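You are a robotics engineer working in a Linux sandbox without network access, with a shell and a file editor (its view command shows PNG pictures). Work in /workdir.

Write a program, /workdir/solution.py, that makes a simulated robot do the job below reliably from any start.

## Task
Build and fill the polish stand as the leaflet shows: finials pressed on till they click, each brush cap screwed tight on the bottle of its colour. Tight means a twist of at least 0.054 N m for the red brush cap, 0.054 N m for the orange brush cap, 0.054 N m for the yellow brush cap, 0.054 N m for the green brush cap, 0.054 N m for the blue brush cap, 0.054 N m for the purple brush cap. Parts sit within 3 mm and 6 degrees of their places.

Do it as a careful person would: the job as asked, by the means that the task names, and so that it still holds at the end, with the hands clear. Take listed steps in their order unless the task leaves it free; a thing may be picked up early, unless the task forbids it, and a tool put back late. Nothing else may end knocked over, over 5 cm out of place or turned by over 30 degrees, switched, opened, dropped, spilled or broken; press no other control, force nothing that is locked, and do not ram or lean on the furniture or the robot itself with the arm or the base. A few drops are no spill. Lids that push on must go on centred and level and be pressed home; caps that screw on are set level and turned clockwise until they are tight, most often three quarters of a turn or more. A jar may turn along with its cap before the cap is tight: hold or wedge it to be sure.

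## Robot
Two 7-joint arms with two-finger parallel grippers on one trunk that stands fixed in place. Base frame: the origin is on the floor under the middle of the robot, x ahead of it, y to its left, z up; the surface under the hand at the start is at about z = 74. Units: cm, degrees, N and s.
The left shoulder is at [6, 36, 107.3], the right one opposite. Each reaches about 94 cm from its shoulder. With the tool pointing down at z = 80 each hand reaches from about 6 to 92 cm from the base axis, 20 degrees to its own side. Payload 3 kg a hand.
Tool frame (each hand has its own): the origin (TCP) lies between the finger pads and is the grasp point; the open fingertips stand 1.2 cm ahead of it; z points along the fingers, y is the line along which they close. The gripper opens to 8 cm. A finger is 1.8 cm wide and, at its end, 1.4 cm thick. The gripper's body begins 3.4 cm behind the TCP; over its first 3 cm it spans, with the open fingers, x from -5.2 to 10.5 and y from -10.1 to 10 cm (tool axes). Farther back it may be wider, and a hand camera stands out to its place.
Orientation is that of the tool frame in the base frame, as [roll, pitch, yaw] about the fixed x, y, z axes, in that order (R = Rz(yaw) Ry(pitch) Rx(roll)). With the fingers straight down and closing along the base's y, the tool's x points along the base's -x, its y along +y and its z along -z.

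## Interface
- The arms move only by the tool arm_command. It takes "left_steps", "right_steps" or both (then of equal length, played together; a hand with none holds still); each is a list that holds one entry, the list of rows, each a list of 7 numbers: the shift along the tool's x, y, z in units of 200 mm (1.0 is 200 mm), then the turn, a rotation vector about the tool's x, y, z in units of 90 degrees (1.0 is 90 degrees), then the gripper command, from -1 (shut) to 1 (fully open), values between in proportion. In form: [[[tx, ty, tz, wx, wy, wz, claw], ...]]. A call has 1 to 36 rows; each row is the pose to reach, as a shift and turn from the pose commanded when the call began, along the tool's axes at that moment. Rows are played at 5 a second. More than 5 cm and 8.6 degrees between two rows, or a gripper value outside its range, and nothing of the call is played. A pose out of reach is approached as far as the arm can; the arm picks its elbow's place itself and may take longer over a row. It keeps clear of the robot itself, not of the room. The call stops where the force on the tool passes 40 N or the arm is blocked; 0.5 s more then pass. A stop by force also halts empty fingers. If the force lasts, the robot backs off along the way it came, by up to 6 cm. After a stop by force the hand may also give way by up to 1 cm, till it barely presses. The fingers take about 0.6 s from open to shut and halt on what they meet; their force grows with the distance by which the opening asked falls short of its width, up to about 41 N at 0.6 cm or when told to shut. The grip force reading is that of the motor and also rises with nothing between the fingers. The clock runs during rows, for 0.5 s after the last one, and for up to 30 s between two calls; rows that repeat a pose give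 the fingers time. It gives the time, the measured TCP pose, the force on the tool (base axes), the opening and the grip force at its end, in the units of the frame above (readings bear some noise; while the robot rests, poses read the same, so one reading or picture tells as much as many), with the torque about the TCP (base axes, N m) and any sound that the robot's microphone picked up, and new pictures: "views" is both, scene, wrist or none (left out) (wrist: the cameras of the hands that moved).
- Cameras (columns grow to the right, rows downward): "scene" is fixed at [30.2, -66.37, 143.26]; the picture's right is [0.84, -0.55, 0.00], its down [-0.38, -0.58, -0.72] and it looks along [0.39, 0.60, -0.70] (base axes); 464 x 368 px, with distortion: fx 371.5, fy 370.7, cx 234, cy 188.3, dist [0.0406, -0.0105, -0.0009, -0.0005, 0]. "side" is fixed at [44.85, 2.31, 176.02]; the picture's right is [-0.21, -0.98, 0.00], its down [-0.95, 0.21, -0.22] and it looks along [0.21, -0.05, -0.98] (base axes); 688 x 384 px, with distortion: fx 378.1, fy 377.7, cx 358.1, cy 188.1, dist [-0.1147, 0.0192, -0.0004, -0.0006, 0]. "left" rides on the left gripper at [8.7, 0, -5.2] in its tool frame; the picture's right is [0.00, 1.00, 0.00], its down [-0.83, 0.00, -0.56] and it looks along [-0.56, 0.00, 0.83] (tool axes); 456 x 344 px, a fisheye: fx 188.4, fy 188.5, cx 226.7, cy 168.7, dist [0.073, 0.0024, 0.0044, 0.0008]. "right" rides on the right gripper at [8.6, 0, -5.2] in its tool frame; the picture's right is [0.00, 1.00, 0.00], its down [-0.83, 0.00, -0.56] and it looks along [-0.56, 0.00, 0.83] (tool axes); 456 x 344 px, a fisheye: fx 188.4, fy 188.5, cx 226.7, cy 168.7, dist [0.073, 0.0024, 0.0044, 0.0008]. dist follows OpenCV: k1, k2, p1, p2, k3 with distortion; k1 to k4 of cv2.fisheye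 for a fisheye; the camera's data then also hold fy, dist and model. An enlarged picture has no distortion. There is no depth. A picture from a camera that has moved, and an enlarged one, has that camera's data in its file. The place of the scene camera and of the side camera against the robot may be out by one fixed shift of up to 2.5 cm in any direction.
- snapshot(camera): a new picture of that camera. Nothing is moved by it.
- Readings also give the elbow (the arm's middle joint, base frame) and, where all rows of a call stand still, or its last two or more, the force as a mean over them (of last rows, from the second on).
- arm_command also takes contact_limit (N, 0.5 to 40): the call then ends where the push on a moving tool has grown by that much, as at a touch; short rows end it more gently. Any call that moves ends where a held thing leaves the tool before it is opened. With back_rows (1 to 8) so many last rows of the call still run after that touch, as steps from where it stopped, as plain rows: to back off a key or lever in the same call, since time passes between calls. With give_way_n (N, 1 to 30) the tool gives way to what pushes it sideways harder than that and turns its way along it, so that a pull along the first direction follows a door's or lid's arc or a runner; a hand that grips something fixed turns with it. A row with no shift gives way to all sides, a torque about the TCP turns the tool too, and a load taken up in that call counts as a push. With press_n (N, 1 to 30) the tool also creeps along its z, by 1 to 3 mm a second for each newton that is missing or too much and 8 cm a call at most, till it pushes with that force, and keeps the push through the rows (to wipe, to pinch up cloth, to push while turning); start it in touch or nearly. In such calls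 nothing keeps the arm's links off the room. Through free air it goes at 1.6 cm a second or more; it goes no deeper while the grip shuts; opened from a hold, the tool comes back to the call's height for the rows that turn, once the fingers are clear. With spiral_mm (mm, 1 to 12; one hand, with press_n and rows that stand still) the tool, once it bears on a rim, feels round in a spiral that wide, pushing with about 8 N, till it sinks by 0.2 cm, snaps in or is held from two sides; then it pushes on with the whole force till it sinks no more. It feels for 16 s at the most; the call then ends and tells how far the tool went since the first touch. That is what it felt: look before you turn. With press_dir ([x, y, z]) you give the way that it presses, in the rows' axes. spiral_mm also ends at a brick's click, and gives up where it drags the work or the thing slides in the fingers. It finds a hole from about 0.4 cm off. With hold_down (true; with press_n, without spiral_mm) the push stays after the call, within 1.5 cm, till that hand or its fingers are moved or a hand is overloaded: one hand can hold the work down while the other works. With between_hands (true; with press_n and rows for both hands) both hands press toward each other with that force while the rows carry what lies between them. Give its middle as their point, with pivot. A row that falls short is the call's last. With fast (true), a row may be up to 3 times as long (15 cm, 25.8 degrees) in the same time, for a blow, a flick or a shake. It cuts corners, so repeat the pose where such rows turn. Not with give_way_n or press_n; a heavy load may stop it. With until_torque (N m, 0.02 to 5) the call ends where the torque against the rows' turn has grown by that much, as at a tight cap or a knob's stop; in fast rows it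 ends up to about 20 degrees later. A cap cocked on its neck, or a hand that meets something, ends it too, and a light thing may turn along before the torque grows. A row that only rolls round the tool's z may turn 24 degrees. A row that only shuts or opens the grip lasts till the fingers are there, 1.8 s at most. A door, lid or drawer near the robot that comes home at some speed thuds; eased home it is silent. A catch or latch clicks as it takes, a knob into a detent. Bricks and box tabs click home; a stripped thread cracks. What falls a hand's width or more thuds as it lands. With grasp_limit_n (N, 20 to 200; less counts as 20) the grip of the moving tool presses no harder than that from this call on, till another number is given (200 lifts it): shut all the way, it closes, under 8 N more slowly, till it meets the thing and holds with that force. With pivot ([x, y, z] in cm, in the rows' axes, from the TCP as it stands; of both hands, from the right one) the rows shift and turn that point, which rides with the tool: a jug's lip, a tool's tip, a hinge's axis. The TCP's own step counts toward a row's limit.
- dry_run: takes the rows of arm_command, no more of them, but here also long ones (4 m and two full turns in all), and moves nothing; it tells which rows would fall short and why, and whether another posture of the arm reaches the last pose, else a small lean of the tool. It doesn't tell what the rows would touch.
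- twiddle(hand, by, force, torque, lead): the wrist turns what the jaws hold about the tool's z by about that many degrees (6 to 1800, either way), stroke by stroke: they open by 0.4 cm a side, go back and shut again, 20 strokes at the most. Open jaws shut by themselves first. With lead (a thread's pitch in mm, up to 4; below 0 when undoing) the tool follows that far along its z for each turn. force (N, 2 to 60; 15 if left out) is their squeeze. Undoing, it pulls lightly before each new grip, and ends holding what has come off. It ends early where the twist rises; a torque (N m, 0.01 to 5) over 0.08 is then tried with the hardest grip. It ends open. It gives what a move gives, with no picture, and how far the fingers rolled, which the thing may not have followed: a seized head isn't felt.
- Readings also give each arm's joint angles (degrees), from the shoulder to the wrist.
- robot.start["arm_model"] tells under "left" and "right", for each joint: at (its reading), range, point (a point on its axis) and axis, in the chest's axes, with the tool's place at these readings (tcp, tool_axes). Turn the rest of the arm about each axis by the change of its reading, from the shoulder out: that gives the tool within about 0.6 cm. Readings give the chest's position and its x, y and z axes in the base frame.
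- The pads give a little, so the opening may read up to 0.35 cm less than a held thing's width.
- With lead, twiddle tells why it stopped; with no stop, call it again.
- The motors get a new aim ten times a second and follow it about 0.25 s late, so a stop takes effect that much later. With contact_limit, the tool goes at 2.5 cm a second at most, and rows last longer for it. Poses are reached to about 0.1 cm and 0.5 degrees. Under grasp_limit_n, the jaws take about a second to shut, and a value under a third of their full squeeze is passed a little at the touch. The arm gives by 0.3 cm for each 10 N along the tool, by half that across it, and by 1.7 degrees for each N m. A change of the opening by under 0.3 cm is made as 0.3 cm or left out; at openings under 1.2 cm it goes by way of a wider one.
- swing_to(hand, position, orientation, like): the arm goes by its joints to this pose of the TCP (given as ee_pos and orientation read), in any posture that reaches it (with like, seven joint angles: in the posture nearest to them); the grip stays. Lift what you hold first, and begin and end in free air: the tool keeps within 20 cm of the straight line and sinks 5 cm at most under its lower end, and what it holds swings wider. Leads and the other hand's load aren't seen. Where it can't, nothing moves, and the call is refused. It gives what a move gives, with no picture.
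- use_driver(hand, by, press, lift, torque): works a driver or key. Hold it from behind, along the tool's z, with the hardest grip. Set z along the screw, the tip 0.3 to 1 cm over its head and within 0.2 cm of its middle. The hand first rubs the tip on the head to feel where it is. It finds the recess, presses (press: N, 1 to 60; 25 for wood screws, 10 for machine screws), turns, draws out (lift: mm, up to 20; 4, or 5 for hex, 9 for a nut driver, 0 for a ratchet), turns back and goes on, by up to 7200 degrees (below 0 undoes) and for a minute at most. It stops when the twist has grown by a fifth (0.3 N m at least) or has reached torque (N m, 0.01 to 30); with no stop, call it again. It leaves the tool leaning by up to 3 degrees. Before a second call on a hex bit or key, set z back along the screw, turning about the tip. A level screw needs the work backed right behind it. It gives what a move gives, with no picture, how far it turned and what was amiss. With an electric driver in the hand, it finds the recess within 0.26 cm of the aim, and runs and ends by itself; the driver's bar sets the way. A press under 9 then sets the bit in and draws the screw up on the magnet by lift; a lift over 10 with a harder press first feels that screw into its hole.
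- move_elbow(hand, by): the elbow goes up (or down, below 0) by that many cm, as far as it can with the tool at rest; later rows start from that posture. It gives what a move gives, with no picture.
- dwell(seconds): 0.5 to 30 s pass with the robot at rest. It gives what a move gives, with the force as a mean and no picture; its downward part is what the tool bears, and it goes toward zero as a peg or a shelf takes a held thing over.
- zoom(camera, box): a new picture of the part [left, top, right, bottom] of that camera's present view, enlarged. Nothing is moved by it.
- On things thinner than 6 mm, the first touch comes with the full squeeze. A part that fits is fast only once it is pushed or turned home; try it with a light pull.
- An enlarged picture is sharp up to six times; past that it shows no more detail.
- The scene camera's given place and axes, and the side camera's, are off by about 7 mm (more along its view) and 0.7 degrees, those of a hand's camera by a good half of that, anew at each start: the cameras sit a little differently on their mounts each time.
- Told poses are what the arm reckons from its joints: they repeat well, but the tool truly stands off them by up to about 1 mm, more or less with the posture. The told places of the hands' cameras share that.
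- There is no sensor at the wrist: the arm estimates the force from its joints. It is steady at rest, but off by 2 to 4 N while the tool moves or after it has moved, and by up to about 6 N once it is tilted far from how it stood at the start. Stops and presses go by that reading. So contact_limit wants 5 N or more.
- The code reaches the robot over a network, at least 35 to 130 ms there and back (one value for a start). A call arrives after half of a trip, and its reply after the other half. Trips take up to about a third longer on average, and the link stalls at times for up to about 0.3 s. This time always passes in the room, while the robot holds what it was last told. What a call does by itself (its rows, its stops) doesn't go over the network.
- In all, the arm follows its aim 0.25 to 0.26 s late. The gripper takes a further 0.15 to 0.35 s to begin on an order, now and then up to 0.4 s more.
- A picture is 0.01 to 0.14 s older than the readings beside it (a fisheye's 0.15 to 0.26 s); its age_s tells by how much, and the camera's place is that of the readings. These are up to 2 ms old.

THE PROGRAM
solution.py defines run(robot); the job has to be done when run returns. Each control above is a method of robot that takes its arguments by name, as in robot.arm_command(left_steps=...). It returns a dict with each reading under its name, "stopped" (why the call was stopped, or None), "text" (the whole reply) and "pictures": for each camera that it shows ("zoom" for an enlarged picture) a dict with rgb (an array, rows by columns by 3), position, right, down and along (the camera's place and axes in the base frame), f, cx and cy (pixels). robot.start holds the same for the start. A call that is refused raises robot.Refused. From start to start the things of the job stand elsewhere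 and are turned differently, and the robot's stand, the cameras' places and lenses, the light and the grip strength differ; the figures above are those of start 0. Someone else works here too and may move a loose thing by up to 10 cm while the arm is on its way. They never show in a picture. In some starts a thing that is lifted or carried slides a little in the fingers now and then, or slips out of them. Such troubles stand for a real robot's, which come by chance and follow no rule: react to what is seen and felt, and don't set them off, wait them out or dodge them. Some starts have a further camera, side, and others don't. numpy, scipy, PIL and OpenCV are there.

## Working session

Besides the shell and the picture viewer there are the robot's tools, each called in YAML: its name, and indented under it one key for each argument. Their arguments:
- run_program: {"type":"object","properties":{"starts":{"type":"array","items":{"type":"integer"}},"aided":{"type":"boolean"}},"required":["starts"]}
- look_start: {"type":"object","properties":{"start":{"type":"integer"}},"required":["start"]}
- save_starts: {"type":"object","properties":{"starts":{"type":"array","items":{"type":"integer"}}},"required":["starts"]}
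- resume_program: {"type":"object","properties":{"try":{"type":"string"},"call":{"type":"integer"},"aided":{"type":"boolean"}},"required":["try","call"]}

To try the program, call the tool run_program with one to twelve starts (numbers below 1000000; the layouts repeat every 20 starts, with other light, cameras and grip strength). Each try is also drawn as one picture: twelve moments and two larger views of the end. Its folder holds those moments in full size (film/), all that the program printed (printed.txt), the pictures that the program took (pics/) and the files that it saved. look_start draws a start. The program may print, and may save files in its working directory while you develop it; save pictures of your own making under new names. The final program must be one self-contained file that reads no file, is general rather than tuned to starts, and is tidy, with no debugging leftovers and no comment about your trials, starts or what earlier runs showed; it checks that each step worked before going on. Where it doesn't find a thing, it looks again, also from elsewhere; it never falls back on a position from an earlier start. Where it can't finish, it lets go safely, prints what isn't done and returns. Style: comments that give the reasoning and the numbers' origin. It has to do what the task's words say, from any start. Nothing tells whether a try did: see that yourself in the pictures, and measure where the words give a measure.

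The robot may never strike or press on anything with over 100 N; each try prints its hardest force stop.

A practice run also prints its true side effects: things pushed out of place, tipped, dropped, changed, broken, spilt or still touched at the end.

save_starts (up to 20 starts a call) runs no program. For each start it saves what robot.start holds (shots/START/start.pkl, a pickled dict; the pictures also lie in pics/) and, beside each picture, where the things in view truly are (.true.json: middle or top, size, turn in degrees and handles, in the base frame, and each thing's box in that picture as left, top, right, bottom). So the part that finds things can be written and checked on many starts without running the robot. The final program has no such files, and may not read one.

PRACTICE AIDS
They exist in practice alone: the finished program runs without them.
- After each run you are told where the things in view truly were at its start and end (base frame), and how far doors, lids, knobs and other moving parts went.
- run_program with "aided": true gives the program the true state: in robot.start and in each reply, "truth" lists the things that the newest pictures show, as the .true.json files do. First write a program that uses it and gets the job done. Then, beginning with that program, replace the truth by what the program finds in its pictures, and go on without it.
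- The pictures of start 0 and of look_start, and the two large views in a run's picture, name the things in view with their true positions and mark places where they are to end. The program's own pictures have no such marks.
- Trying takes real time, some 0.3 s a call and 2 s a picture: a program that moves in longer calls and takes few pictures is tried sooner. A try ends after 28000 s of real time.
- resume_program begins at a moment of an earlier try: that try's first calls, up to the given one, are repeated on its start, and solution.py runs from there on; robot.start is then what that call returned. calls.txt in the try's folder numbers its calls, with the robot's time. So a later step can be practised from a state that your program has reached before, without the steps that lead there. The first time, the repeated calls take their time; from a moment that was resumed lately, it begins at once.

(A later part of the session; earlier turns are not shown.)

```bash
cd /workdir && cat src/a_geometry.py src/b_shapes.py src/c_parts.py
```

```text
import collections
import contextlib
import functools
import heapq
import itertools
import math
import types

import cv2
import numpy as np
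from numpy.linalg import inv
from scipy.spatial.transform import Rotation

# ----------------------------------------------------------------------------------------------
# Poses are 4 x 4 matrices; lengths are in cm and angles in degrees throughout.
# ----------------------------------------------------------------------------------------------

TABLE = 74.0  # height of the table top, from the task sheet
X, Y, Z = np.eye(3)


def pose(position=(0, 0, 0), rotation=np.eye(3)):
    T = np.eye(4)
    T[:3, :3], T[:3, 3] = rotation, position
    return T


def shift(x=0.0, y=0.0, z=0.0):
    return pose((x, y, z))


def turn(vector):
    """A turn given as a rotation vector."""
    return pose(rotation=Rotation.from_rotvec(vector, degrees=True).as_matrix())


def turn_of(T):
    """The rotation vector of a pose."""
    return Rotation.from_matrix(T[:3, :3]).as_rotvec(degrees=True)


def apply(T, points):
    return points @ T[:3, :3].T + T[:3, 3]


def screw(step):
    """A small shift (three numbers) and turn (three more) as a pose."""
    return pose(step[:3]) @ turn(step[3:])


def unit(v):
    return v / (np.linalg.norm(v, axis=-1, keepdims=True) + 1e-12)


def norm(v):
    return float(np.linalg.norm(v))


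def wrap(angle):
    return (angle + 180) % 360 - 180


def spread(low, high, step):
    """Evenly spaced values from low to high, about one step apart."""
    return np.linspace(low, high, max(2, round((high - low) / step) + 1))


def grid(*axes):
    return np.stack(np.meshgrid(*axes, indexing="ij"), -1).reshape(-1, len(axes))


# ----------------------------------------------------------------------------------------------
# Shapes. One model per kind of thing serves for finding it, measuring it and keeping clear of it.
# ----------------------------------------------------------------------------------------------

# A solid is the room between five pairs of planes, which makes a box or an eight-sided prism.
FACES = np.array([X, Y, Z, unit(X + Y), unit(X - Y)])


class Shape:
    """Geometry in the thing's own frame: z up from its underside, x along its length.

    turns lists the turns about z that leave it looking the same; step is the spacing of the
    points that stand for its surface.
    """

    def __init__(self, turns=(0,), step=1.0):
        self.turns, self.step = turns, step
        self.centres, self.halves = np.zeros((0, 3)), np.zeros((0, 5))
        self.edges = np.zeros((0, 16))  # point, tangent, two normals, rounding, two weights, solid
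        self.limbs = np.zeros((0, 8))  # axis x, y, radius, z, normal r, normal z, side, solid
        self.skin = np.zeros((0, 7))  # point, normal, solid
        self.painted = []  # the solids that have the thing's own colour

    def solid(self, centre, half, is_round=False):
        corner = half[0] if is_round else (half[0] + half[1]) / math.sqrt(2)
        self.centres = np.vstack([self.centres, centre])
        self.halves = np.vstack([self.halves, [*half, corner, corner]])
        return self

    def _rows(self, *columns):
        count = max(len(c) for c in columns if np.ndim(c) == 2)
        columns += (len(self.centres) - 1,)
        return np.hstack([np.broadcast_to(c, (count, np.size(c) if np.ndim(c) < 2 else c.shape[1]))
                          for c in columns])

    def edge(self, points, tangent, first, second, rounding=0.0, weights=(1, 0.3)):
        """An edge between faces with these normals. Seen as an outline it is sharp; seen as a
        crease between two lit faces it is soft, hence a weight for either case."""
        core = points - rounding * (first + second)
        self.edges = np.vstack([self.edges, self._rows(core, tangent, first, second, rounding, weights)])

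    def line(self, start, end, first, second, rounding=0.0, weights=(1, 0.3)):
        start, end = np.array(start, float), np.array(end, float)
        length = norm(end - start)
        inset = min(0.3, length / 4) / length  # corners are rounded, so stay off them
        along = spread(inset, 1 - inset, 0.6 * self.step / length)[:, None]
        self.edge(start + along * (end - start), unit(end - start), first, second, rounding, weights)

    def frame(self, x, y, z, hx, hy, face=Z, outward=1, rounding=0.0, weights=(1, 0.3)):
        """The rim of a rectangle: of a block, or with outward = -1 of a hole."""
        for side, along, reach, half in ((X, Y, hx, hy), (Y, X, hy, hx)):
            for sign in (-1, 1):
                middle = np.array([x, y, z]) + sign * reach * side
                self.line(middle - half * along, middle + half * along, face, outward * sign * side,
                          rounding, weights)

    def ring(self, x, y, z, radius, face=Z, outward=1, rounding=0.0, weights=(1, 0.3)):
        """The rim of a circle; without a face it is a painted band."""
        angle = np.radians(np.arange(0, 360, 15))
        out = np.c_[np.cos(angle), np.sin(angle), 0 * angle]
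        self.edge([x, y, z] + radius * out, np.cross(Z, out), out if face is None else face,
                  outward * out, rounding, weights)

    def box(self, hx, hy, bottom, top, rounding=0.1, painted=True, foot=0.3):
        half, centre = np.array([hx, hy, (top - bottom) / 2]), np.array([0, 0, (top + bottom) / 2])
        self.solid(centre, half)
        self.painted += [len(self.centres) - 1] * painted
        self.frame(0, 0, top, hx, hy, Z, 1, rounding)
        self.frame(0, 0, bottom, hx, hy, -Z, 1, rounding, (foot, 0.3))  # shadow blurs the foot
        for sx, sy in itertools.product((-1, 1), repeat=2):
            self.line((sx * hx, sy * hy, bottom), (sx * hx, sy * hy, top), sx * X, sy * Y, rounding)
        for axis, sign in itertools.product(range(3), (-1, 1)):
            inner = np.maximum(half - 0.25, half / 2)
            spans = [[sign * half[k]] if k == axis else spread(-inner[k], inner[k], self.step)
                     for k in range(3)]
            self.skin = np.vstack([self.skin, self._rows(centre + grid(*spans), sign * FACES[axis])])
        return self

    def lathe(self, x, y, profile, rounding=0.0, painted=True, foot=0.3):
        """A round body with this profile of (radius, height), from the bottom up."""
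        (low_r, bottom), (top_r, top) = profile[0], profile[-1]
        widest = max(r for r, _ in profile)
        self.solid((x, y, (top + bottom) / 2), (widest, widest, (top - bottom) / 2), True)
        self.painted += [len(self.centres) - 1] * painted
        angle = np.radians(np.arange(0, 360, 30))
        out = np.c_[np.cos(angle), np.sin(angle), 0 * angle]
        for (r0, z0), (r1, z1) in zip(profile, profile[1:]):
            nr, nz = unit(np.array([z1 - z0, r0 - r1]))
            for f in spread(0.12, 0.88, 0.3 / (z1 - z0)):
                r, z = r0 + f * (r1 - r0), z0 + f * (z1 - z0)
                self.limbs = np.vstack([self.limbs, self._rows(x, y, r, z, nr, nz, np.array([[-1], [1]]))])
                self.skin = np.vstack([self.skin, self._rows([x, y, z] + r * out, nr * out + nz * Z)])
        self.skin = np.vstack([self.skin, self._rows([x, y, top] + 0.6 * top_r * out, Z)])
        self.ring(x, y, top, top_r, Z, 1, rounding)
        self.ring(x, y, bottom, low_r, -Z, 1, 0.0, (foot, 0.3))
        return self

    def bare(self, where):
        """Leaves out the surface points of holes and labels, where the colour is not to be seen."""
        self.skin = self.skin[~where(*self.skin[:, :3].T)]

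    def outline(self, eye):
        """The edges that face an eye: points, tangents, outward normals (zero for creases),
        weights and the solid of each."""
        core, tangent, first, second = np.split(self.edges[:, :12], 4, axis=1)
        rounding, as_outline, as_crease, solid = self.edges[:, 12:].T
        sight = unit(eye - core)
        lit_first, lit_second = (first * sight).sum(1) > 0.02, (second * sight).sum(1) > 0.02
        crease = (lit_first & lit_second)[:, None]
        middle, across = unit(first + second), unit(np.cross(tangent, sight))
        across *= np.sign((across * middle).sum(1))[:, None]
        points = core + rounding[:, None] * np.where(crease, middle, across)
        weight = np.where(crease[:, 0], as_crease, as_outline) * (lit_first | lit_second)

        # The outline of a round body runs where its normal is square to the line of sight.
        x, y, radius, z, nr, nz, side, limb_solid = self.limbs.T
        cosine = (radius - nz * (eye[2] - z) / nr) / (np.hypot(eye[0] - x, eye[1] - y) + 1e-9)
        angle = np.arctan2(eye[1] - y, eye[0] - x) + side * np.arccos(np.clip(cosine, -1, 1))
        out = np.c_[np.cos(angle), np.sin(angle), 0 * angle]
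        nr, nz = nr[:, None], nz[:, None]
        result = (np.vstack([points, np.c_[x, y, z] + radius[:, None] * out]),
                  np.vstack([tangent, nr * Z - nz * out]),
                  np.vstack([across * ~crease, nr * out + nz * Z]),
                  np.r_[weight, abs(cosine) < 0.95], np.r_[solid, limb_solid].astype(int))
        return [column[result[3] > 0] for column in result]

    def distances(self, points):
        """How far each point lies outside the shape (a little short beside corners)."""
        offsets = abs((points @ FACES.T)[:, None] - self.centres @ FACES.T)
        return (offsets - self.halves).max(2).min(1)

    def cloud(self):
        """Points all over the surface, the edges among them."""
        edges = self.edges[:, :3] + self.edges[:, 12:13] * (self.edges[:, 6:9] + self.edges[:, 9:12])
        return np.vstack([edges, self.skin[:, :3]])

    def corners(self):
        signs = grid((-1, 1), (-1, 1), (-1, 1))
        return self.centres[:, None] + signs * self.halves[:, None, :3]

    def hides(self, eye, points, own_solid=None, grow=0.06):
        """Which points it covers from the eye. The last 0.4 cm of each line of sight are left out,
        so that a thing does not hide what merely stands on it."""
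        sight = points - eye
        sight = (sight - 0.4 * unit(sight)) @ FACES.T + 1e-9
        start = (self.centres - eye) @ FACES.T
        one, other = ((start + s * (self.halves + grow)) / sight[:, None] for s in (-1, 1))
        enter, leave = np.minimum(one, other).max(2), np.maximum(one, other).min(2)
        hit = (enter < leave) & (enter < 1) & (enter > 0)
        if own_solid is not None:
            hit[np.arange(len(points)), own_solid] = False
        return hit.any(1)


# The parts' sizes were measured in enlarged pictures from the hand cameras, the depths of holes by
# touch. In the slab's frame x points to the right and y to the back, as the leaflet draws it.
SLAB_HEIGHT, RISER_HEIGHT, BAR_HEIGHT = 2.2, 3.4, 1.4
POST_X, POST_Y, POST_TOP = 9.8, 1.2, 8.0  # the tall posts
PIN_Y, PIN_TOP = -5.0, 3.9  # the short pins in front of them
SLOT_Y, SLOT_DEPTH = 6.2, 1.6
WELL_PITCH, WELL_HALF = 6.0, 1.37
FINIAL_HEIGHT, NECK_TOP, CAP_HEIGHT, STEM = 1.82, 4.7, 3.57, 2.8
RACK_HEIGHT, RACK_PITCH = 3.4, 4.2
SIGN_HALF, SIGN_HEIGHT, HOLDER_HEIGHT, HOLDER_FLOOR = 7.0, 16.5, 2.95, 0.4
ROUND = tuple(range(0, 360, 15))


def slab_shape():
    shape = Shape((0,), 1.5).box(11.8, 8.0, 0, SLAB_HEIGHT)
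    shape.frame(0, SLOT_Y, SLAB_HEIGHT, SIGN_HALF + 0.06, 0.25, Z, -1, 0.0, (1, 0))
    for x, (y, top) in itertools.product((-POST_X, POST_X), ((POST_Y, POST_TOP), (PIN_Y, PIN_TOP))):
        shape.lathe(x, y, [(0.4, SLAB_HEIGHT), (0.4, top - 0.32), (0.29, top - 0.02)], painted=False)
    return shape


def beam_shape(height, wells):
    """The riser or a well bar: a block with a hole for a post near each end."""
    shape = Shape((0, 180), 1.0).box(11.19, 2.29, 0, height, 0.09)
    for x in (-POST_X, POST_X):
        shape.ring(x, 0, height, 0.46, Z, -1, 0.05, (0.5, 0.3))
    for well in wells:
        shape.frame(well, 0, height, WELL_HALF, WELL_HALF, Z, -1, 0.05)
        shape.bare(lambda x, y, z: (abs(x - well) < WELL_HALF + 0.2) & (abs(y) < WELL_HALF + 0.2))
    return shape


def bottle_shape():
    """A square body on a narrower foot, with a label on each side and an open neck."""
    half, shoulder = 1.31, 3.62
    shape = Shape((0, 90, 180, 270), 0.5).box(half, half, 0, shoulder, 0.27, foot=0)
    shape.frame(0, 0, 0.14, 1.29, 1.29, -Z, 1, 0.03, (0.5, 0.3))
    for out in (X, Y, -X, -Y):
        left, right = (half * out + side * np.cross(Z, out) for side in (-0.9, 0.9))
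        label = [left + 1.92 * Z, right + 1.92 * Z, right + 3.03 * Z, left + 3.03 * Z]
        for k in range(4):
            shape.line(label[k - 1], label[k], out, out, 0.0, (0, 1))
    shape.bare(lambda x, y, z: (abs(z - 2.5) < 0.75) | (np.hypot(x, y) < 0.8))
    shape.lathe(0, 0, [(0.615, shoulder), (0.615, NECK_TOP)], painted=False)
    shape.ring(0, 0, NECK_TOP, 0.378, Z, -1, 0.0, (1, 0.7))
    return shape


def cap_shape(with_stem):
    """A brush cap; its frame lies at the rim, so the stem reaches below 0."""
    shape = Shape(ROUND, 0.5).lathe(0, 0, [(0.9, 0), (0.85, CAP_HEIGHT)], 0.11)
    shape.ring(0, 0, 0.42, 0.9, None, weights=(0, 0.4))
    if with_stem:
        stem = [(0.08, -STEM), (0.2, -2.3), (0.19, -1.6), (0.16, -1.5), (0.16, 0)]
        shape.lathe(0, 0, stem, painted=False, foot=0.5)
        shape.ring(0, 0, -1.55, 0.16, None, weights=(0, 0.5))  # where the black brush begins
    return shape


SHAPES = dict(
    slab=slab_shape(),
    riser=beam_shape(RISER_HEIGHT, ()),
    bar=beam_shape(BAR_HEIGHT, (-WELL_PITCH, 0, WELL_PITCH)),
    finial=Shape(ROUND, 0.4).lathe(0, 0, [(0.8, 0), (0.8, 1.34), (0.5, FINIAL_HEIGHT)]),
    bottle=bottle_shape(),
    cap=cap_shape(True),
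    knob=cap_shape(False),  # what shows of a cap in the rack
    rack=Shape((0, 180)).box(12.7, 2.2, 0, RACK_HEIGHT, 0.03),
    sign=Shape().box(SIGN_HALF, 0.2, 0, SIGN_HEIGHT, 0.03, foot=1),
    board=Shape((0, 180)).box(SIGN_HALF, 0.2, 0, SIGN_HEIGHT + HOLDER_FLOOR - HOLDER_HEIGHT, 0.03, foot=1),
    holder=Shape((0, 180)).box(8.0, 2.5, 0, HOLDER_HEIGHT, 0.03),  # board is what shows of the sign in it
    leaflet=Shape((0,), 2.0).box(21.0, 0.05, 0, 29.7, 0.0, foot=1))


@functools.cache
def hand_shape(gap):
    """The hand in the tool frame: sizes from the task sheet, the fingers' taper from pictures."""
    shape = Shape()
    blocks = [(-2.4, 2.4, -10.1, 10.1, -6.0, -3.4), (-2.9, 2.9, -10.1, 10.1, -11.0, -6.0),  # body
              (-5.2, -2.0, -1.4, 1.4, -8.3, -4.6),  # cable block
              (7.3, 10.8, -1.3, 1.3, -8.4, -5.0), (2.0, 8.0, -1.3, 1.3, -10.3, -7.0)]  # camera, stalk
    for side in (-1, 1):
        for half, inner, outer, back, front in ((0.9, 0, 1.45, -0.75, 1.2), (1.1, 0.2, 2.0, -1.6, -0.75),
                                                (1.15, 0.3, 2.6, -3.4, -1.6)):
            blocks.append((-half, half, *sorted(side * (gap / 2 + y) for y in (inner, outer)), back, front))
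    for block in np.reshape(blocks, (-1, 3, 2)):
        shape.solid(block.mean(1), (block[:, 1] - block[:, 0]) / 2)
    return shape.solid((0, 0, -19.0), (5.0, 5.0, 8.0), True)  # wrist


class Thing:
    """Something on the table. Its pose T is None while its place is not known."""

    def __init__(self, kind, colour, name=None, T=None):
        self.kind, self.colour, self.name, self.T = kind, colour, name or kind, T
        self.shape = SHAPES[kind]
        self.base = None  # the thing that it sits on or in
        self.tried = collections.Counter()  # how often each grasp has been used on it

    def corners(self, T=None):
        return apply(self.T if T is None else T, self.shape.corners().reshape(-1, 3))
```

```bash
cd /workdir && cat src/d_vision.py src/e_search.py
```

```text
# ----------------------------------------------------------------------------------------------
# Pictures and measuring.
# ----------------------------------------------------------------------------------------------

GAMMA = 2.2  # pictures are blurred in linear light, so edges are unbiased only there


def camera_pose(picture):
    axes = np.c_[picture["right"], picture["down"], picture["along"]]
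    return pose(picture["position"], Rotation.from_matrix(axes).as_matrix())


class View:
    """An enlarged picture from a hand's camera, which is a plain pinhole picture.

    The true camera pose is sag @ told @ eye.error: the arm's own error in this posture, the pose
    that the robot tells, and the error of the camera's mount.
    """

    def __init__(self, picture, eye, gap):
        self.eye, self.told, self.sag = eye, camera_pose(picture), np.eye(4)
        self.focal, self.centre = picture["f"], np.array([picture["cx"], picture["cy"]]) - 0.5
        self.image = cv2.GaussianBlur((picture["rgb"].astype(np.float32) / 255) ** GAMMA, (0, 0), 0.8)
        self.size = np.array(self.image.shape[1::-1])
        self.hand = hand_shape(gap)
        self.maps = {}

    @property
    def camera(self):
        return self.sag @ self.told @ self.eye.error

    @property
    def tool(self):
        return self.sag @ self.told @ inv(self.eye.mount)

    def project(self, points):
        local = apply(inv(self.camera), points)
        return local[..., :2] / np.maximum(local[..., 2:], 1e-3) * self.focal + self.centre

    def inside(self, pixels, border=5):
        return ((pixels > border) & (pixels < self.size - 1 - border)).all(-1)

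    def unhidden(self, points, things, owner=None, solids=None):
        """Which points lie in the picture with neither a thing nor the fingers in front."""
        eye = self.camera[:3, 3]
        seen = self.inside(self.project(points))
        local = inv(self.tool)
        seen[seen] = ~self.hand.hides(apply(local, eye), apply(local, points[seen]), grow=0.15)
        for thing in things:
            if seen.any():
                local = inv(thing.T)
                seen[seen] = ~thing.shape.hides(apply(local, eye), apply(local, points[seen]),
                                                solids[seen] if thing is owner else None)
        return seen

    def edges(self, thing, things):
        """The thing's edges that should show: points, tangents and weights."""
        points, tangents, _, weights, solids = thing.shape.outline(apply(inv(thing.T), self.camera[:3, 3]))
        points, tangents = apply(thing.T, points), tangents @ thing.T[:3, :3].T
        seen = self.unhidden(points, things, thing, solids)
        return points[seen], tangents[seen], weights[seen]

    def match(self, points, tangents, reach):
        """Looks across each edge, up to reach pixels, for the step in colour that it makes.
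        Gives the direction of the search, how far off the step lies and how distinct it is."""
        pixels = self.project(points)
        along = unit(self.project(points + 0.01 * tangents) - pixels)
        across = np.c_[-along[:, 1], along[:, 0]]
        offsets = np.arange(-reach - 1.5, reach + 1.6, 0.5)
        profile = 0
        for k in (-3, -1.5, 0, 1.5, 3):  # the mean along the edge evens out the grain
            at = (pixels[:, None] + across[:, None] * offsets[:, None] + k * along[:, None]).astype(np.float32)
            profile += cv2.remap(self.image, at, None, cv2.INTER_LINEAR, borderMode=cv2.BORDER_REPLICATE) / 5
        profile *= 255 / GAMMA * (profile.mean(1, keepdims=True) + 0.003) ** (1 / GAMMA - 1)
        steps, offsets = np.linalg.norm(profile[:, 4:] - profile[:, :-4], axis=2), offsets[3:-3]
        before, here, after = steps[:, :-2], steps[:, 1:-1], steps[:, 2:]
        peaks = (here >= before) & (here > after) & (here > 4)  # smaller steps are grain
        merit = peaks * np.sqrt(here) * np.exp(-(offsets / reach) ** 2)
        best = np.arange(len(points)), merit.argmax(1)
        a, b, c = before[best], here[best], after[best]
        offset = offsets[best[1]] + 0.25 * (a - c) / np.minimum(a - 2 * b + c, -1e-6)
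        found = merit[best] > 0
        return across, np.where(found, offset, 0), found * np.minimum(b / 15, 1)


class Freedom:
    """A way in which a fit may move things or cameras: along and about the axes of a frame, each
    with the spread that is expected beforehand (0 holds it still)."""

    def __init__(self, frame, spreads, things=(), views=(), eye=None):
        self.frame, self.spreads = frame, np.array(spreads, float)
        self.things, self.views, self.eye = things, views, eye
        self.total = np.zeros(6)

    def slopes(self, view, thing, points, gradient):
        """How the edges' offsets in this picture change with the six moves, or None."""
        frame, sign = self.frame, (thing in self.things) - (view in self.views)
        if view.eye is self.eye:
            frame, sign = view.camera, -1
        if not sign:
            return None
        gradient = gradient @ frame[:3, :3]
        return sign * np.c_[gradient, np.radians(np.cross(apply(inv(frame), points), gradient))]

    def move(self, step):
        self.total += step
        motion = self.frame @ screw(step) @ inv(self.frame)
        for thing in self.things:
            thing.T = motion @ thing.T
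        for view in self.views:
            view.sag = motion @ view.sag
        if self.eye:
            self.eye.error = self.eye.error @ screw(step)


def fit(views, subjects, things, freedoms, reaches=(0.4, 0.25, 0.15, 0.08, 0.05)):
    """Moves the freedoms till the subjects' edges lie on the steps in the pictures (Gauss-Newton
    with outliers damped). Each round searches within one of the reaches, in cm at the edge.
    Gives for each subject the share of its edges that were found and how many should show."""
    spreads = np.concatenate([f.spreads for f in freedoms]) + 1e-6
    for reach in reaches:
        rows, offsets, weights, widths = [], [], [], []
        support = {thing: np.zeros(2) for thing in subjects}
        for view, thing in itertools.product(views, subjects):
            points, tangents, weight = view.edges(thing, things)
            if not len(points):
                continue
            camera = view.camera
            local = apply(inv(camera), points)
            scale = view.focal / local[:, 2:]
            width = float(np.clip(reach * np.median(scale), 2, 40))
            across, offset, distinct = view.match(points, tangents, width)
            gradient = np.c_[across, -(across * local[:, :2] / local[:, 2:]).sum(1)] * scale @ camera[:3, :3].T
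            slopes = (f.slopes(view, thing, points, gradient) for f in freedoms)
            rows.append(np.hstack([np.zeros((len(points), 6)) if s is None else s for s in slopes]))
            offsets.append(offset)
            # An edge is good to half a pixel, and the models to about 0.02 cm.
            weights.append(weight * distinct / (0.5 ** 2 + (0.02 * scale[:, 0]) ** 2))
            widths.append(np.full(len(points), 0.3 * width))
            support[thing] += (weight * (distinct > 0) * (abs(offset) < 0.6 * width)).sum(), weight.sum()
        if not rows:
            break
        J, offsets, weights, widths = np.vstack(rows), *map(np.concatenate, (offsets, weights, widths))
        so_far, step = np.concatenate([f.total for f in freedoms]), np.zeros(len(spreads))
        for _ in range(6):
            damped = weights / (1 + ((J @ step - offsets) / widths) ** 2)
            step = np.linalg.solve(J.T @ (J * damped[:, None]) + np.diag(spreads ** -2),
                                   J.T @ (damped * offsets) - so_far / spreads ** 2)
        for freedom, part in zip(freedoms, step.reshape(-1, 6)):
            freedom.move(part)
    return {thing: (found / max(count, 1e-6), count) for thing, (found, count) in support.items()}


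def share_found(support):
    """The share of all the edges of a fit's subjects that were found."""
    shares, counts = np.array(list(support.values())).T
    return shares @ counts / (counts.sum() + 1e-6)


# ----------------------------------------------------------------------------------------------
# Finding things by their colour.
# ----------------------------------------------------------------------------------------------

# Colours are judged against the table's, which takes out each camera's cast and exposure. Gloss
# and blur only pull a colour toward the table's, so its hue holds: (hue, tolerance, least strength).
HUES = dict(red=(20, 18, 0.11), orange=(52, 13, 0.12), yellow=(87, 15, 0.11), brass=(79, 19, 0.085),
            green=(178, 32, 0.07), blue=(260, 11, 0.17), purple=(287, 15, 0.11), white=(246, 22, 0.055))


PRESENT = 0.65  # evidence for a thing in its place is 0.7 to 0.95; for a look-alike it stays under this


def ramp(value, middle, width):
    return np.clip((value - middle) / width + 0.5, 0, 1)


def colour_map(view, colour):
    """How much each pixel looks like this colour, from 0 to 1."""
    if colour not in view.maps:
        red, green, blue = cv2.split((cv2.GaussianBlur(view.image, (0, 0), 1) / view.eye.table) ** (1 / GAMMA))
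        total = red + green + blue + 0.05
        redness, warmth, light = (red - green) / total, ((red + green) / 2 - blue) / total, np.log(total / 3)
        strength, hue = np.hypot(redness, warmth), np.degrees(np.arctan2(warmth, redness))
        dull = ramp(-strength, -0.17, 0.04)
        if colour == "black":
            like = dull * ramp(-light, 0.45, 0.2) * ramp(-redness, -0.012, 0.016) * ramp(-warmth - light / 25, 0.04, 0.03)
        elif colour == "brown":
            like = ramp(-strength, -0.11, 0.04) * ramp(-light, 0.35, 0.2) * ramp(redness - 0.3 * warmth, 0.015, 0.016)
        else:
            middle, tolerance, least = HUES[colour]
            like = ramp(-abs(wrap(hue - middle)), -tolerance, 6) * ramp(strength, least, 0.04)
            if colour == "white":
                like *= dull * ramp(light, -0.6, 0.2)
        view.maps[colour] = like.astype(np.float32)
    return view.maps[colour]


def open_ground(view, thing, things):
    """The pixels in which to look for a thing: not the fingers, nor what has colours like its own."""
    mask = np.ones(view.size[::-1], np.float32)
    hulls = list(apply(view.tool, view.hand.corners()))
    for other in things:
        golden = {thing.colour, other.colour} == {"brass", "yellow"}
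        if other is not thing and (other.colour == thing.colour or golden or other.kind in ("leaflet", "sign")):
            hulls += list(apply(other.T, other.shape.corners()))
        elif other.kind == "slab" and thing.colour in ("brass", "yellow"):
            hulls += list(apply(other.T, other.shape.corners()[1:]))
    for hull in hulls:
        if apply(inv(view.camera), hull)[:, 2].min() > 0.5:
            cv2.fillConvexPoly(mask, cv2.convexHull(view.project(hull).round().astype(np.int32)), 0)
    return mask


def thin(points, count):
    return points[np.unique(np.linspace(0, len(points) - 1, count).astype(int))] if len(points) else points


def likeness(view, thing, mask, T, shifts):
    """For each shift of pose T: how much of the thing's colour lies within its outline, less how
    much lies just outside. A pose that is mostly out of sight counts for less."""
    shape, eye = thing.shape, apply(inv(T), view.camera[:3, 3])
    skin = shape.skin[np.isin(shape.skin[:, 6], shape.painted)]
    skin = skin[(unit(eye - skin[:, :3]) * skin[:, 3:6]).sum(1) > 0.25, :3]
    points, _, outward, _, solids = shape.outline(eye)
    halo = (points + 0.6 * shape.step * outward)[np.isin(solids, shape.painted) & outward.any(1)]
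    means = []
    for sample in (skin, halo):
        if not len(sample):
            return np.zeros(len(shifts))
        pixels = view.project(apply(T, thin(sample, 60)) + shifts[:, None]).astype(np.float32)
        seen = cv2.remap(mask, pixels, None, cv2.INTER_NEAREST)
        like = cv2.remap(colour_map(view, thing.colour), pixels, None, cv2.INTER_LINEAR)
        means.append(((like * seen).sum(1) / (seen.sum(1) + 1e-6), seen.mean(1)))
    (inner, inner_seen), (outer, outer_seen) = means
    enough = 0.25 if thing.kind == "leaflet" else 0.65  # no one picture holds the whole leaflet
    return (inner - outer) * np.minimum(np.minimum(inner_seen, outer_seen) / enough, 1)


def sweep(view, thing, mask, T, frame, reach, step, angles):
    """The best of the poses that T takes when shifted in the frame's x-y plane and turned about
    the frame's z: its likeness and the pose."""
    shifts = grid(spread(-reach, reach, step), spread(-reach, reach, step), [0]) @ frame[:3, :3].T
    best = (-1.0, T)
    for angle in angles:
        turned = frame @ turn(angle * Z) @ inv(frame) @ T
        scores = likeness(view, thing, mask, turned, shifts)
        if scores.max() > best[0]:
            best = (scores.max(), pose(shifts[scores.argmax()]) @ turned)
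    return best


def coloured(view, thing, things):
    """The share of the thing's surface that shows its colour, and the share that is in sight."""
    skin = thing.shape.skin[np.isin(thing.shape.skin[:, 6], thing.shape.painted)]
    eye = apply(inv(thing.T), view.camera[:3, 3])
    skin = skin[(unit(eye - skin[:, :3]) * skin[:, 3:6]).sum(1) > 0.25]
    points = apply(thing.T, skin[:, :3])
    seen = view.unhidden(points, things, thing, skin[:, 6].astype(int))
    if not seen.any():
        return 0.0, 0.0
    columns, rows = view.project(points[seen]).round().astype(int).T
    return colour_map(view, thing.colour)[rows, columns].mean(), seen.mean()


def on_table(thing, reach=0.5, angle=3.0, also=()):
    """The freedom of a thing that rests on something: it may slide and turn."""
    is_round = thing.shape.turns == ROUND and thing.T[2, 2] > 0.9
    return Freedom(pose(thing.T[:3, 3]), (reach, reach, 0, 0, 0, 0 if is_round else angle), [thing, *also])


def glimpses(view, thing, things, rests, area):
    """The poses that suit a thing's colour best in one picture, each with its likeness. rests are
    the poses, at x = y = 0, in which it may lie, each with the turns to try; area is (x from, x to,
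    y from, y to)."""
    mask, step = open_ground(view, thing, things), thing.shape.step
    like = colour_map(view, thing.colour) * mask
    middle = thing.shape.centres[0] / (4 if thing.kind == "leaflet" else 1)
    block = 10 * step
    probe = grid(*[spread(-block / 2, block / 2, step)] * 2, [0])
    results = []
    for rest, angles in rests:
        found = []
        for x, y in grid(spread(*area[:2], block), spread(*area[2:], block)):
            # Most blocks hold none of the colour and need no closer look.
            pixels = view.project(apply(shift(x, y) @ rest, middle) + probe[None]).astype(np.float32)
            if cv2.remap(like, pixels, None, cv2.INTER_NEAREST).sum() > 2:
                found.append(sweep(view, thing, mask, shift(x, y) @ rest, shift(x, y), 0.6 * block, step, angles))
        fine = (angles[1] - angles[0]) / 3 * np.arange(-2, 3) if len(angles) > 1 else [0]
        kept = []
        for score, T in sorted(found, key=lambda f: -f[0]):
            if score > 0.3 and len(kept) < 3 and all(norm(T[:3, 3] - U[:3, 3]) > 3 * step for U in kept):
                kept.append(T)
                results.append(sweep(view, thing, mask, T, pose(T[:3, 3]), step, step / 4, fine))
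    return results


def weigh(views, thing, things, starts, freedom=on_table, reaches=(0.4, 0.3, 0.2, 0.12)):
    """Fits a thing to the pictures from each of these poses. Gives the best evidence, which is the
    mean of the shares of its edges and of its colour that show, and the pose that has it. Where
    too little of it is in sight to tell, the evidence is 0."""
    best = (0.0, starts[0])
    for T in starts:
        trial = Thing(thing.kind, thing.colour, T=T)
        company = [other for other in things if other is not thing] + [trial]
        support, _ = fit(views, [trial], company, [freedom(trial)], reaches)[trial]
        share, sight = np.array([coloured(view, trial, company) for view in views]).T
        if sight.max() > (0.1 if thing.kind == "leaflet" else 0.3):
            evidence = (support + (share * sight).sum() / sight.sum()) / 2
            if evidence > best[0] + 0.01:  # among equals the earlier start is the likelier
                best = (evidence, trial.T)
    return best


def near(thing, T):
    """Starts for a fit round a pose. The long edges of a long thing fit anywhere along it, and
    the leaflet's print blurs its colour so much that it may be half its length off."""
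    reach = 21 if thing.kind == "leaflet" else 1.4 if thing.shape.halves[0, 0] > 5 else 0
    return [T @ shift(x) for x in sorted(np.arange(-reach, reach + 0.1, 0.7), key=abs)]


def search(views, thing, things, rests, area, freedom=on_table):
    """Looks for a thing in some pictures. Gives its pose, or None."""
    others = [other for other in things if other is not thing]
    candidates = [glimpse for view in views for glimpse in glimpses(view, thing, others, rests, area)]
    best, best_pose = 0, None
    for score, T in sorted(candidates, key=lambda c: -c[0])[:8]:
        evidence, T = weigh(views, thing, others, [T], freedom)
        if evidence > PRESENT and evidence + score / 3 > best:
            best, best_pose = evidence + score / 3, T
    return None if best_pose is None else weigh(views, thing, others, near(thing, best_pose), freedom)[1]


def slid_to(views, thing, things, tool, grip):
    """The pose of a held thing that has slid or swung between the pads, or None if it has not.

    Only edges count here, since colours are all gloss from so near. Nearly all edges of a true
    pose are found, and nearly half of a false one by chance, so a missing edge tells about three
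    times as much as a found one.
    """
    down = -unit(tool[2, :3] * (1, 0, 1))  # the way that its weight draws it along the pads

    def fitted(slide, reaches=(0.25, 0.18, 0.12, 0.08)):
        aside, drop, swing = slide
        T = tool @ pose(aside * np.cross(Y, down) + drop * down) @ turn(swing * Y) @ grip
        trial = Thing(thing.kind, thing.colour, T=T)
        company = [other for other in things if other is not thing] + [trial]
        between_pads = Freedom(tool, (0.3, 0.05, 0.3, 0.4, 4, 0.4), [trial])
        share, count = fit(views, [trial], company, [between_pads], reaches)[trial]
        way = norm((inv(tool) @ trial.T @ inv(grip))[:3, 3])  # among equals the shorter slide is the likelier
        return count * (4 * share - 3) - 5 * way, share, count, trial.T

    still, share, count, _ = fitted((0, 0, 0), (0.1, 0.08))
    note("in hand", share, count)
    if share > 0.9:
        return None
    slides = grid(spread(-1, 1, 0.5), spread(-0.5, 2.5, 0.5), (0, -4, 4, -9, 9))
    best, share, _, T = max(map(fitted, slides), key=lambda result: result[0])
    note("slid?", still, best, share, vec(inv(tool) @ T @ inv(grip)))
    return T if share > 0.75 and best > still + 6 + 0.2 * count else None
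```

```bash
cd /workdir && cat src/f_arm.py src/g_plan.py
```

```text
# ----------------------------------------------------------------------------------------------
# Moving an arm.
# ----------------------------------------------------------------------------------------------

DOWN = pose(rotation=np.diag([-1.0, 1.0, -1.0]))  # fingers down, camera toward the robot

WIDE = (112, 14, 342, 250)  # the part of a hand's picture that its body leaves free
CAMERA_AT = (8.65, 0, -5.15)  # a hand's camera in the tool frame, from the task sheet

# From the arm's model: the wrist's middle lies 20.7 behind the TCP and 8.8 toward the shoulder,
# and can get 71.9 from the shoulder. The last joint turns 164 either way from its middle.
WRIST_BACK, WRIST_ASIDE, STRETCH, ROLL = 20.7, 8.8, 71.2, 152.0


class Setback(Exception):
    """A step did not go as planned; it is worth looking again and trying anew."""


class Missing(Setback):
    """A thing is not where it was thought to be."""

    def __init__(self, thing, how="is not where it was"):
        super().__init__(f"the {thing.name} {how}")
        self.thing = thing


def tool_down(yaw=0.0, tilt=0.0):
    """A tool orientation; a tilt above 0 points the fingers away from the camera's side."""
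    return turn(yaw * Z) @ turn(-tilt * Y) @ DOWN


def yaw_of(T):
    return math.degrees(math.atan2(T[1, 0], T[0, 0]))


def lean_of(axis):
    """The least turn, as a rotation vector, that takes z to this direction."""
    return unit(np.cross(Z, axis)) * math.degrees(math.acos(np.clip(axis[2], -1, 1)))


class Obstacles:
    """What a hand has to keep clear of: these things and the table."""

    def __init__(self, things):
        self.cloud = np.vstack([np.zeros((0, 3))] + [apply(t.T, t.shape.cloud()) for t in things])
        self.faces = np.vstack([np.zeros((0, 5, 3))] + [[FACES @ t.T[:3, :3].T] * len(t.shape.halves) for t in things])
        self.halves = np.vstack([np.zeros((0, 5))] + [t.shape.halves for t in things])
        centres = np.vstack([np.zeros((0, 3))] + [apply(t.T, t.shape.centres) for t in things])
        self.middles = (self.faces * centres[:, None]).sum(2)

    def room(self, shape, T):
        """The gap, up to 3 cm, between a shape at pose T and the nearest obstacle."""
        corners = shape.corners().reshape(-1, 3)
        cloud = apply(inv(T), self.cloud)
        cloud = cloud[((cloud > corners.min(0) - 3) & (cloud < corners.max(0) + 3)).all(1)]
        corners = apply(T, corners)
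        to_solids = (abs(self.faces @ corners.T - self.middles[..., None]) - self.halves[..., None]).max(1)
        return min(shape.distances(cloud).min(initial=3), to_solids.min(initial=3), corners[:, 2].min() - TABLE)


class Arm:
    """One arm with its gripper and camera. Poses that it takes and gives are true ones: sag, the
    arm's own error as last seen in a picture, is put on and taken off here."""

    def __init__(self, robot, side):
        self.robot, self.side, self.sign = robot, side, 1 if side == "left" else -1
        self.shoulder = robot.start["chest position"] + np.array([6.0, 36.0 * self.sign, 0.0])
        self.reading, self.sag = robot.start, np.eye(4)
        self.aim = self.told  # rows count from the pose last commanded, not from the one reached
        self.claw = 1.0
        self.lens = robot.start["pictures"][side]
        self.mount = pose(CAMERA_AT, (inv(self.told) @ camera_pose(self.lens))[:3, :3])
        self.error = np.eye(4)
        self.table = None  # the table's colour in this camera
        self.held = self.grip = None  # the thing in the fingers, and its pose in the tool frame
        self.clicks = 0

    @property
    def told(self):
        angles = self.reading[self.side + "_orientation"]
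        return pose(self.reading[self.side + "_ee_pos"], Rotation.from_euler("xyz", angles, degrees=True).as_matrix())

    @property
    def tool(self):
        return self.sag @ self.told

    @property
    def gap(self):
        return self.reading[self.side + "_finger_gap"]

    @property
    def force(self):
        return np.array(self.reading[self.side + "_contact_force"])

    def wrist(self, T):
        """Where the wrist's middle is for this pose, and how far the last joint is off its middle."""
        along, span = T[:3, 2], T[:3, 3] - self.shoulder
        outward = unit(span - (span @ along) * along)
        roll = math.degrees(math.atan2(np.cross(outward, T[:3, 0]) @ along, -outward @ T[:3, 0]))
        return T[:3, 3] - WRIST_BACK * along - WRIST_ASIDE * outward, wrap(roll + 45 * self.sign)

    def strain(self, T):
        """0 for an easy pose, more toward the ends of the arm's range, infinite beyond them."""
        wrist, roll = self.wrist(T)
        stretch = norm(wrist - self.shoulder)
        if stretch > STRETCH or abs(roll) > ROLL:
            return math.inf
        return max(0, stretch - 67) ** 2 / 8 + (roll / 130) ** 4

    def within_reach(self, T):
        """The pose, drawn toward the shoulder as far as the arm's length asks."""
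        span = self.wrist(T)[0] - self.shoulder
        return pose(-unit(span * [1, 1, 0]) * 1.05 * max(0, norm(span) - STRETCH)) @ T

    def room(self, T, obstacles, gap, load=None):
        """The gap between the obstacles and the hand, the forearm and the load. The forearm is taken
        as a row of balls; pictures show that it ends in a fork that stands out 13 cm to one side."""
        wrist = self.wrist(T)[0]
        back = unit(self.shoulder - wrist)
        fork = wrist + 7 * self.sign * unit(np.cross(back, T[:3, 2]))
        room = obstacles.room(hand_shape(round(gap, 1)), T)
        for centre, radius in ((wrist, 8), (wrist + 10 * back, 7), (wrist + 20 * back, 7), (fork, 6), (fork + 10 * back, 6)):
            nearest = np.linalg.norm(obstacles.cloud - centre, axis=1).min(initial=centre[2] - TABLE)
            room = min(room, nearest - radius)
        return min(room, obstacles.room(load.shape, T @ self.grip)) if load else room

    def path(self, start, end, step=4.0):
        """Poses from start to end. Turning about the vertical and leaning are blended apart, so
        that a load stays upright and the last joint does not go round by its stop."""
        ends = []
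        for T in (start, end):
            lean = lean_of(-T[:3, 2])
            yaw = yaw_of(turn(-lean) @ T @ DOWN)
            span = T[:3, 3] - self.shoulder
            middle = math.degrees(math.atan2(span[1], span[0])) - 45 * self.sign
            ends.append(np.r_[T[:3, 3], middle + wrap(yaw - middle), apply(turn(-yaw * Z), lean)])
        change = ends[1] - ends[0]
        count = max(1, math.ceil(max(norm(change[:3]) / step, (abs(change[3]) + norm(change[4:])) / 8)))
        return [pose(p[:3]) @ turn(p[3] * Z) @ turn(p[4:]) @ DOWN
                for p in ends[0] + np.outer(np.arange(1, count + 1) / count, change)]

    def call(self, control, **arguments):
        try:
            self.reading = getattr(self.robot, control)(**arguments)
        except self.robot.Refused as refusal:
            self.aim = self.told
            raise Setback(f"a call was refused: {refusal}") from refusal
        self.clicks += "snap" in self.reading["text"]
        if self.held:
            self.held.T = self.tool @ self.grip
            if self.gap < 0.2:  # the thinnest part, the sign, reads 0.36
                thing, self.held, self.aim = self.held, None, self.told
                raise Missing(thing, "has slipped out of the fingers")
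        return self.reading["stopped"]

    def rows(self, poses):
        """The poses as the robot wants them: steps from the present aim in its own units."""
        rows, last = [], np.zeros(3)
        for step in inv(self.sag @ self.aim) @ np.array(poses):
            vector = turn_of(step)  # past half a circle it has to go on counting, not jump back
            last = min(vector, vector - 360 * unit(vector), key=lambda v: norm(v - last))
            rows.append([*map(float, step[:3, 3] / 20), *map(float, last / 90), self.claw])
        return {self.side + "_steps": [rows]}

    def can_reach(self, poses):
        """Asks the robot whether it could go through these poses. Where the tool comes into line
        with the forearm, the joints' stops depend on the way there, which strain knows nothing of."""
        way = []
        for start, end in zip([self.sag @ self.aim] + poses, poses):
            way += [self.within_reach(P) for P in self.path(start, end, 8)[3:-1:4]] + [end]
        try:
            return "fall short" not in self.robot.dry_run(**self.rows(way))["text"]
        except self.robot.Refused:
            return False

    def follow(self, poses, **options):
        """Plays the poses as rows. Gives the reason if the robot stopped on the way."""
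        for first in range(0, len(poses), 20):  # 20 rows turn by less than half a circle
            part = poses[first:first + 20]
            rows, self.aim = self.rows(part), inv(self.sag) @ part[-1]
            stopped = self.call("arm_command", **rows, **options)
            if not stopped and "out of reach" in self.reading["text"]:
                stopped = "out of reach"
            if stopped:
                self.aim = self.told
                return stopped
        return None

    def line(self, T, step=3.0, rest=1, **options):
        """Goes straight to a pose; the rows of rest let the arm, which lags, catch up."""
        return self.follow(self.path(self.sag @ self.aim, T, step) + [T] * rest, **options)

    def go(self, T, step=3.0, **options):
        """As line, where nothing should be met."""
        stopped = self.line(T, step, **options)
        if stopped:
            raise Setback(f"the {self.side} hand was stopped: {stopped}")

    def route(self, T, obstacles):
        """The legs of a way to a pose over whatever stands between, no higher than it takes to
        clear that by 1.5 cm, or failing that by 0.3 cm."""
        def room(P):
            return self.room(self.within_reach(P), obstacles, self.gap, self.held)

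        start = self.sag @ self.aim
        at_ends = min(room(start), room(T))
        at_ends -= 0.05 + 0.25 * abs(at_ends)
        routes = [[start, T]] + [
            [start, *(self.within_reach(shift(z=max(start[2, 3], T[2, 3]) + rise - end[2, 3]) @ end)
                      for end in (start, T)), T] for rise in (0, 2, 4, 7, 10, 14, 18, 23, 28)]
        short = norm(start[:3, 3] - T[:3, 3]) < 3
        for margin, route in itertools.product((1.5, 0.3), routes):
            # Only the way up and the way down may pass as near to things as the two ends lie.
            upright = min(margin, at_ends)
            margins = [upright, margin, upright] if len(route) > 2 else [upright if short else margin]
            legs = list(zip(route, route[1:]))
            if all(room(P) >= least for leg, least in zip(legs, margins) for P in self.path(*leg, 1.5)):
                return [leg for leg in legs if not np.allclose(*leg, atol=0.01)]
        raise Setback(f"no free way for the {self.side} hand")

    def travel(self, T, things):
        """Goes to a pose by a way that is free of these things."""
        legs = self.route(T, Obstacles([thing for thing in things if thing is not self.held]))
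        for leg in legs:
            poses = [self.within_reach(P) for P in self.path(*leg)]
            stopped = self.follow(poses + poses[-1:] * (3 if leg is legs[-1] else 0))
            if stopped:
                raise Setback(f"the {self.side} hand was stopped: {stopped}")
        # At rest in free air the arm is within 0.1 of its aim, unless a stop has muddled that.
        if norm((self.told - self.aim)[:3, 3]) > 0.17:
            note("resync", (self.told - self.aim)[:3, 3])
            self.aim = self.told

    @property
    def wound(self):
        """With the upper arm upright, the first and third joints share an axis, and they can wind
        up against each other till one is at its stop."""
        span = self.told[:3, 3] - self.shoulder
        return abs(self.reading[self.side + "_joint angles"][0] + math.degrees(math.atan2(span[1], span[0]))) > 70

    def park(self, things):
        """Goes to its own side of the table. The upper arm is nearly upright there, so the joints
        can be unwound with hardly a move of the hand."""
        aside = shift(57, 62 * self.sign, TABLE + 31) @ tool_down()
        if norm(self.tool[:3, 3] - aside[:3, 3]) > 2:
            self.travel(aside, things)
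        if self.wound:
            note("unwind", self.side, np.array(self.reading[self.side + "_joint angles"]))
            with contextlib.suppress(Setback):
                self.call("swing_to", hand=self.side, position=self.reading[self.side + "_ee_pos"],
                          orientation=self.reading[self.side + "_orientation"],
                          like=self.robot.start[self.side + "_joint angles"])
            self.aim = self.told
            note("unwound", np.array(self.reading[self.side + "_joint angles"]))

    def set_gap(self, gap, **options):
        """Opens or shuts the fingers; such a row lasts till they are there."""
        self.claw = float(np.clip(gap / 4 - 1, -1, 1))
        return self.follow([self.sag @ self.aim] * 2, **options)

    def twiddle(self, **how):
        """Turns what lies between the fingers. Gives the reason if it stopped early."""
        stopped = self.call("twiddle", hand=self.side, **how)
        self.aim, self.claw = self.told, self.gap / 4 - 1
        return stopped

    def picture(self, box):
        picture = self.robot.zoom(camera=self.side, box=[float(b) for b in box])["pictures"]["zoom"]
        return View(picture, self, self.gap)

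    def look(self, points, margin=12):
        """An enlarged picture that holds these points, as far as the fisheye sees them."""
        x, y, z = apply(inv(self.tool @ self.mount @ self.error), np.reshape(points, (-1, 3))).T
        angle = np.minimum(np.arctan2(np.hypot(x, y), z), 1.3)
        radius = angle * (1 + self.lens["dist"][0] * angle ** 2) * self.lens["f"]
        pixels = unit(np.c_[x, y]) * radius[:, None] + (self.lens["cx"], self.lens["cy"])
        size = np.array([self.lens["rgb"].shape[1], WIDE[3] + 25])
        low, high = np.clip(pixels.min(0) - margin, 0, size), np.clip(pixels.max(0) + margin, 0, size)
        half = np.clip((high - low).max() / 2, 40, size / 2)  # under 40, enlarging adds no detail
        middle = np.clip((low + high) / 2, half, size - half)
        return self.picture([*(middle - half), *(middle + half)])

    def facing(self, point, distance, yaw, tilt):
        """The tool pose from which the camera looks at a point from this far off."""
        T = tool_down(yaw, tilt)
        return pose(point - apply(T @ self.mount, distance * Z)) @ T


# ----------------------------------------------------------------------------------------------
# Choosing grasps.
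# ----------------------------------------------------------------------------------------------

Grasp = collections.namedtuple("Grasp", "pose width cost")  # the tool's pose in the thing's frame
Move = collections.namedtuple("Move", "arm grasp cost index tools")  # tools: the poses at both ends
OPEN_BY = 1.2  # the fingers come down this much wider than the thing
LET_GO_BY = 0.7
SIGN_HELD = SIGN_HEIGHT - 1.1  # the pads then just cover the corner


def grasps(kind):
    """The ways to hold a kind of thing, apart from those that its symmetry repeats.

    Each puts a point of the pads, 0.4 ahead of the TCP, at a point of the thing, with the hand
    tilted about the line along which the fingers close, which lengthens the reach.
    """
    def ways(point, yaw, width, tilts, best_tilt=0, cost=0.0):
        return [Grasp(pose(point) @ tool_down(yaw, tilt) @ shift(z=-0.4), width,
                      cost + (abs(tilt - best_tilt) / 40) ** 2) for tilt in tilts]

    def fallen(heights, width):
        """Steep grasps, so far off the axis that the fingertips clear what the thing lies on."""
        for z, tilt in itertools.product(heights, (-90, -65, -55, -45, -35, 35, 45, 55, 65, 90)):
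            tip = 0.8 * abs(math.sin(math.radians(tilt))) + 0.9 * math.cos(math.radians(tilt))
            yield from ways((-np.sign(tilt) * max(0, tip + 0.3 - width / 2), 0, z), 0, width, [tilt], tilt, 3)

    upright = (-45, -30, -15, 0, 15, 25, 35, 45, 55)
    if kind == "riser":
        # Leaning back lets the camera see the riser's end, which tells if it slides along.
        return [g for x in (-1, -2.5, 1) for g in ways((x, 0, 2.2), 0, 4.6, (-20, -10, 0, 15), -20, abs(x + 1) / 4)]
    if kind == "bar":
        # With the fingers in two wells, nothing sticks out at the sides, where there is no room.
        web = WELL_PITCH - 2 * WELL_HALF
        return ([g for x in (-3, 3) for g in ways((x, 0, 1.1), 90, web, (0, 10), 0)]
                + ways((-1, 0, 1.3), 0, 4.6, (-20, 0), -20, 2))
    if kind == "sign":
        # By an upper corner, leaning outward along the sign, with the camera on either side.
        tilts = spread(-60, 15, 7.5)
        return [g for x, yaw in ((5.9, 0), (-5.9, 180)) for flip in (1, -1)
                for g in ways((x, 0, SIGN_HELD), yaw + 90 - 90 * flip, 0.4, flip * tilts, -25 * flip)]
    if kind == "finial":
        return [*(g for z in (1.1, 1.3, 1.45) for g in ways((0, 0, z), 0, 1.6, upright, 0, 2 * (z - 1.1))),
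                *fallen((1.1, 1.45), 1.6)]
    if kind == "bottle":
        # A high grip takes the hand over the caps in the rack; the round neck allows any turn.
        return [*(g for z in (2.8, 3.2, 3.6) for g in ways((0, 0, z), 0, 2.6, upright, 0, 4 * (z - 2.8) ** 2)),
                *(g for yaw in range(0, 90, 15) for g in ways((0, 0, 4.6), yaw, 1.2, (0, 15, 25), 0, 8)),
                *fallen((2.0, 2.8, 3.2), 2.6)]
    return [*ways((0, 0, 2.3), 0, 1.75, upright), *fallen((1.5, 2.3), 1.75)]


def on_corner(grasp, lean, inward=0.0):
    """The sign, in its own frame, set on the corner that lies under the hand and shifted inward."""
    end = math.copysign(1, grasp[0, 3])
    return shift(end * (SIGN_HALF - inward)) @ turn(end * lean * Y) @ shift(-end * SIGN_HALF)


def hand_cost(arm, T, gap, obstacles):
    """How awkward it is to have the hand here and to come and go by the way straight up, for
    which its fingers should close along a level line."""
    if T[2, 2] > -0.2 or abs(T[2, 1]) > 0.6:
        return math.inf
    cost = arm.strain(T) + arm.strain(shift(z=6) @ T) + (T[2, 1] / 0.175) ** 2
    if cost < math.inf:
        room = min(arm.room(shift(z=z) @ T, obstacles, gap) for z in (0, 3))
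        cost += math.inf if room < 0.15 else 0.25 / min(room, 1.5)
    return cost


def best_spin(arm, thing, T, grasp, gap, obstacles):
    """Of the turns that leave a thing at pose T looking the same, the one that suits the hand
    best, and its cost."""
    spins = [turn(angle * Z) for angle in thing.shape.turns]
    costs = [hand_cost(arm, T @ spin @ grasp, gap, obstacles) for spin in spins]
    return spins[int(np.argmin(costs))], min(costs)


def moves(arms, thing, start, end, things):
    """The ways for the arms to take a thing from one pose to another, the easiest first. A grasp
    that has been tried on it before gives way to a fresh one."""
    obstacles = Obstacles([other for other in things if other is not thing])
    ends = ((start, OPEN_BY), (end, LET_GO_BY))
    queue = [(grasp.cost + 0.5 * thing.tried[arm, index], index, arm.side, arm, grasp, [])
             for arm in arms for index, grasp in enumerate(grasps(thing.kind))]
    heapq.heapify(queue)
    while queue:  # costs only grow, so the two ends need be weighed only for the front runner
        cost, index, side, arm, grasp, spins = heapq.heappop(queue)
        if len(spins) == len(ends):
            tools = [T @ spin @ grasp.pose for (T, _), spin in zip(ends, spins)]
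            yield Move(arm, grasp._replace(pose=spins[0] @ grasp.pose), cost, index, tools)
        else:
            T, opening = ends[len(spins)]
            spin, extra = best_spin(arm, thing, T, grasp.pose, grasp.width + opening, obstacles)
            if extra < math.inf:
                heapq.heappush(queue, (cost + extra, index, side, arm, grasp, spins + [spin]))
```

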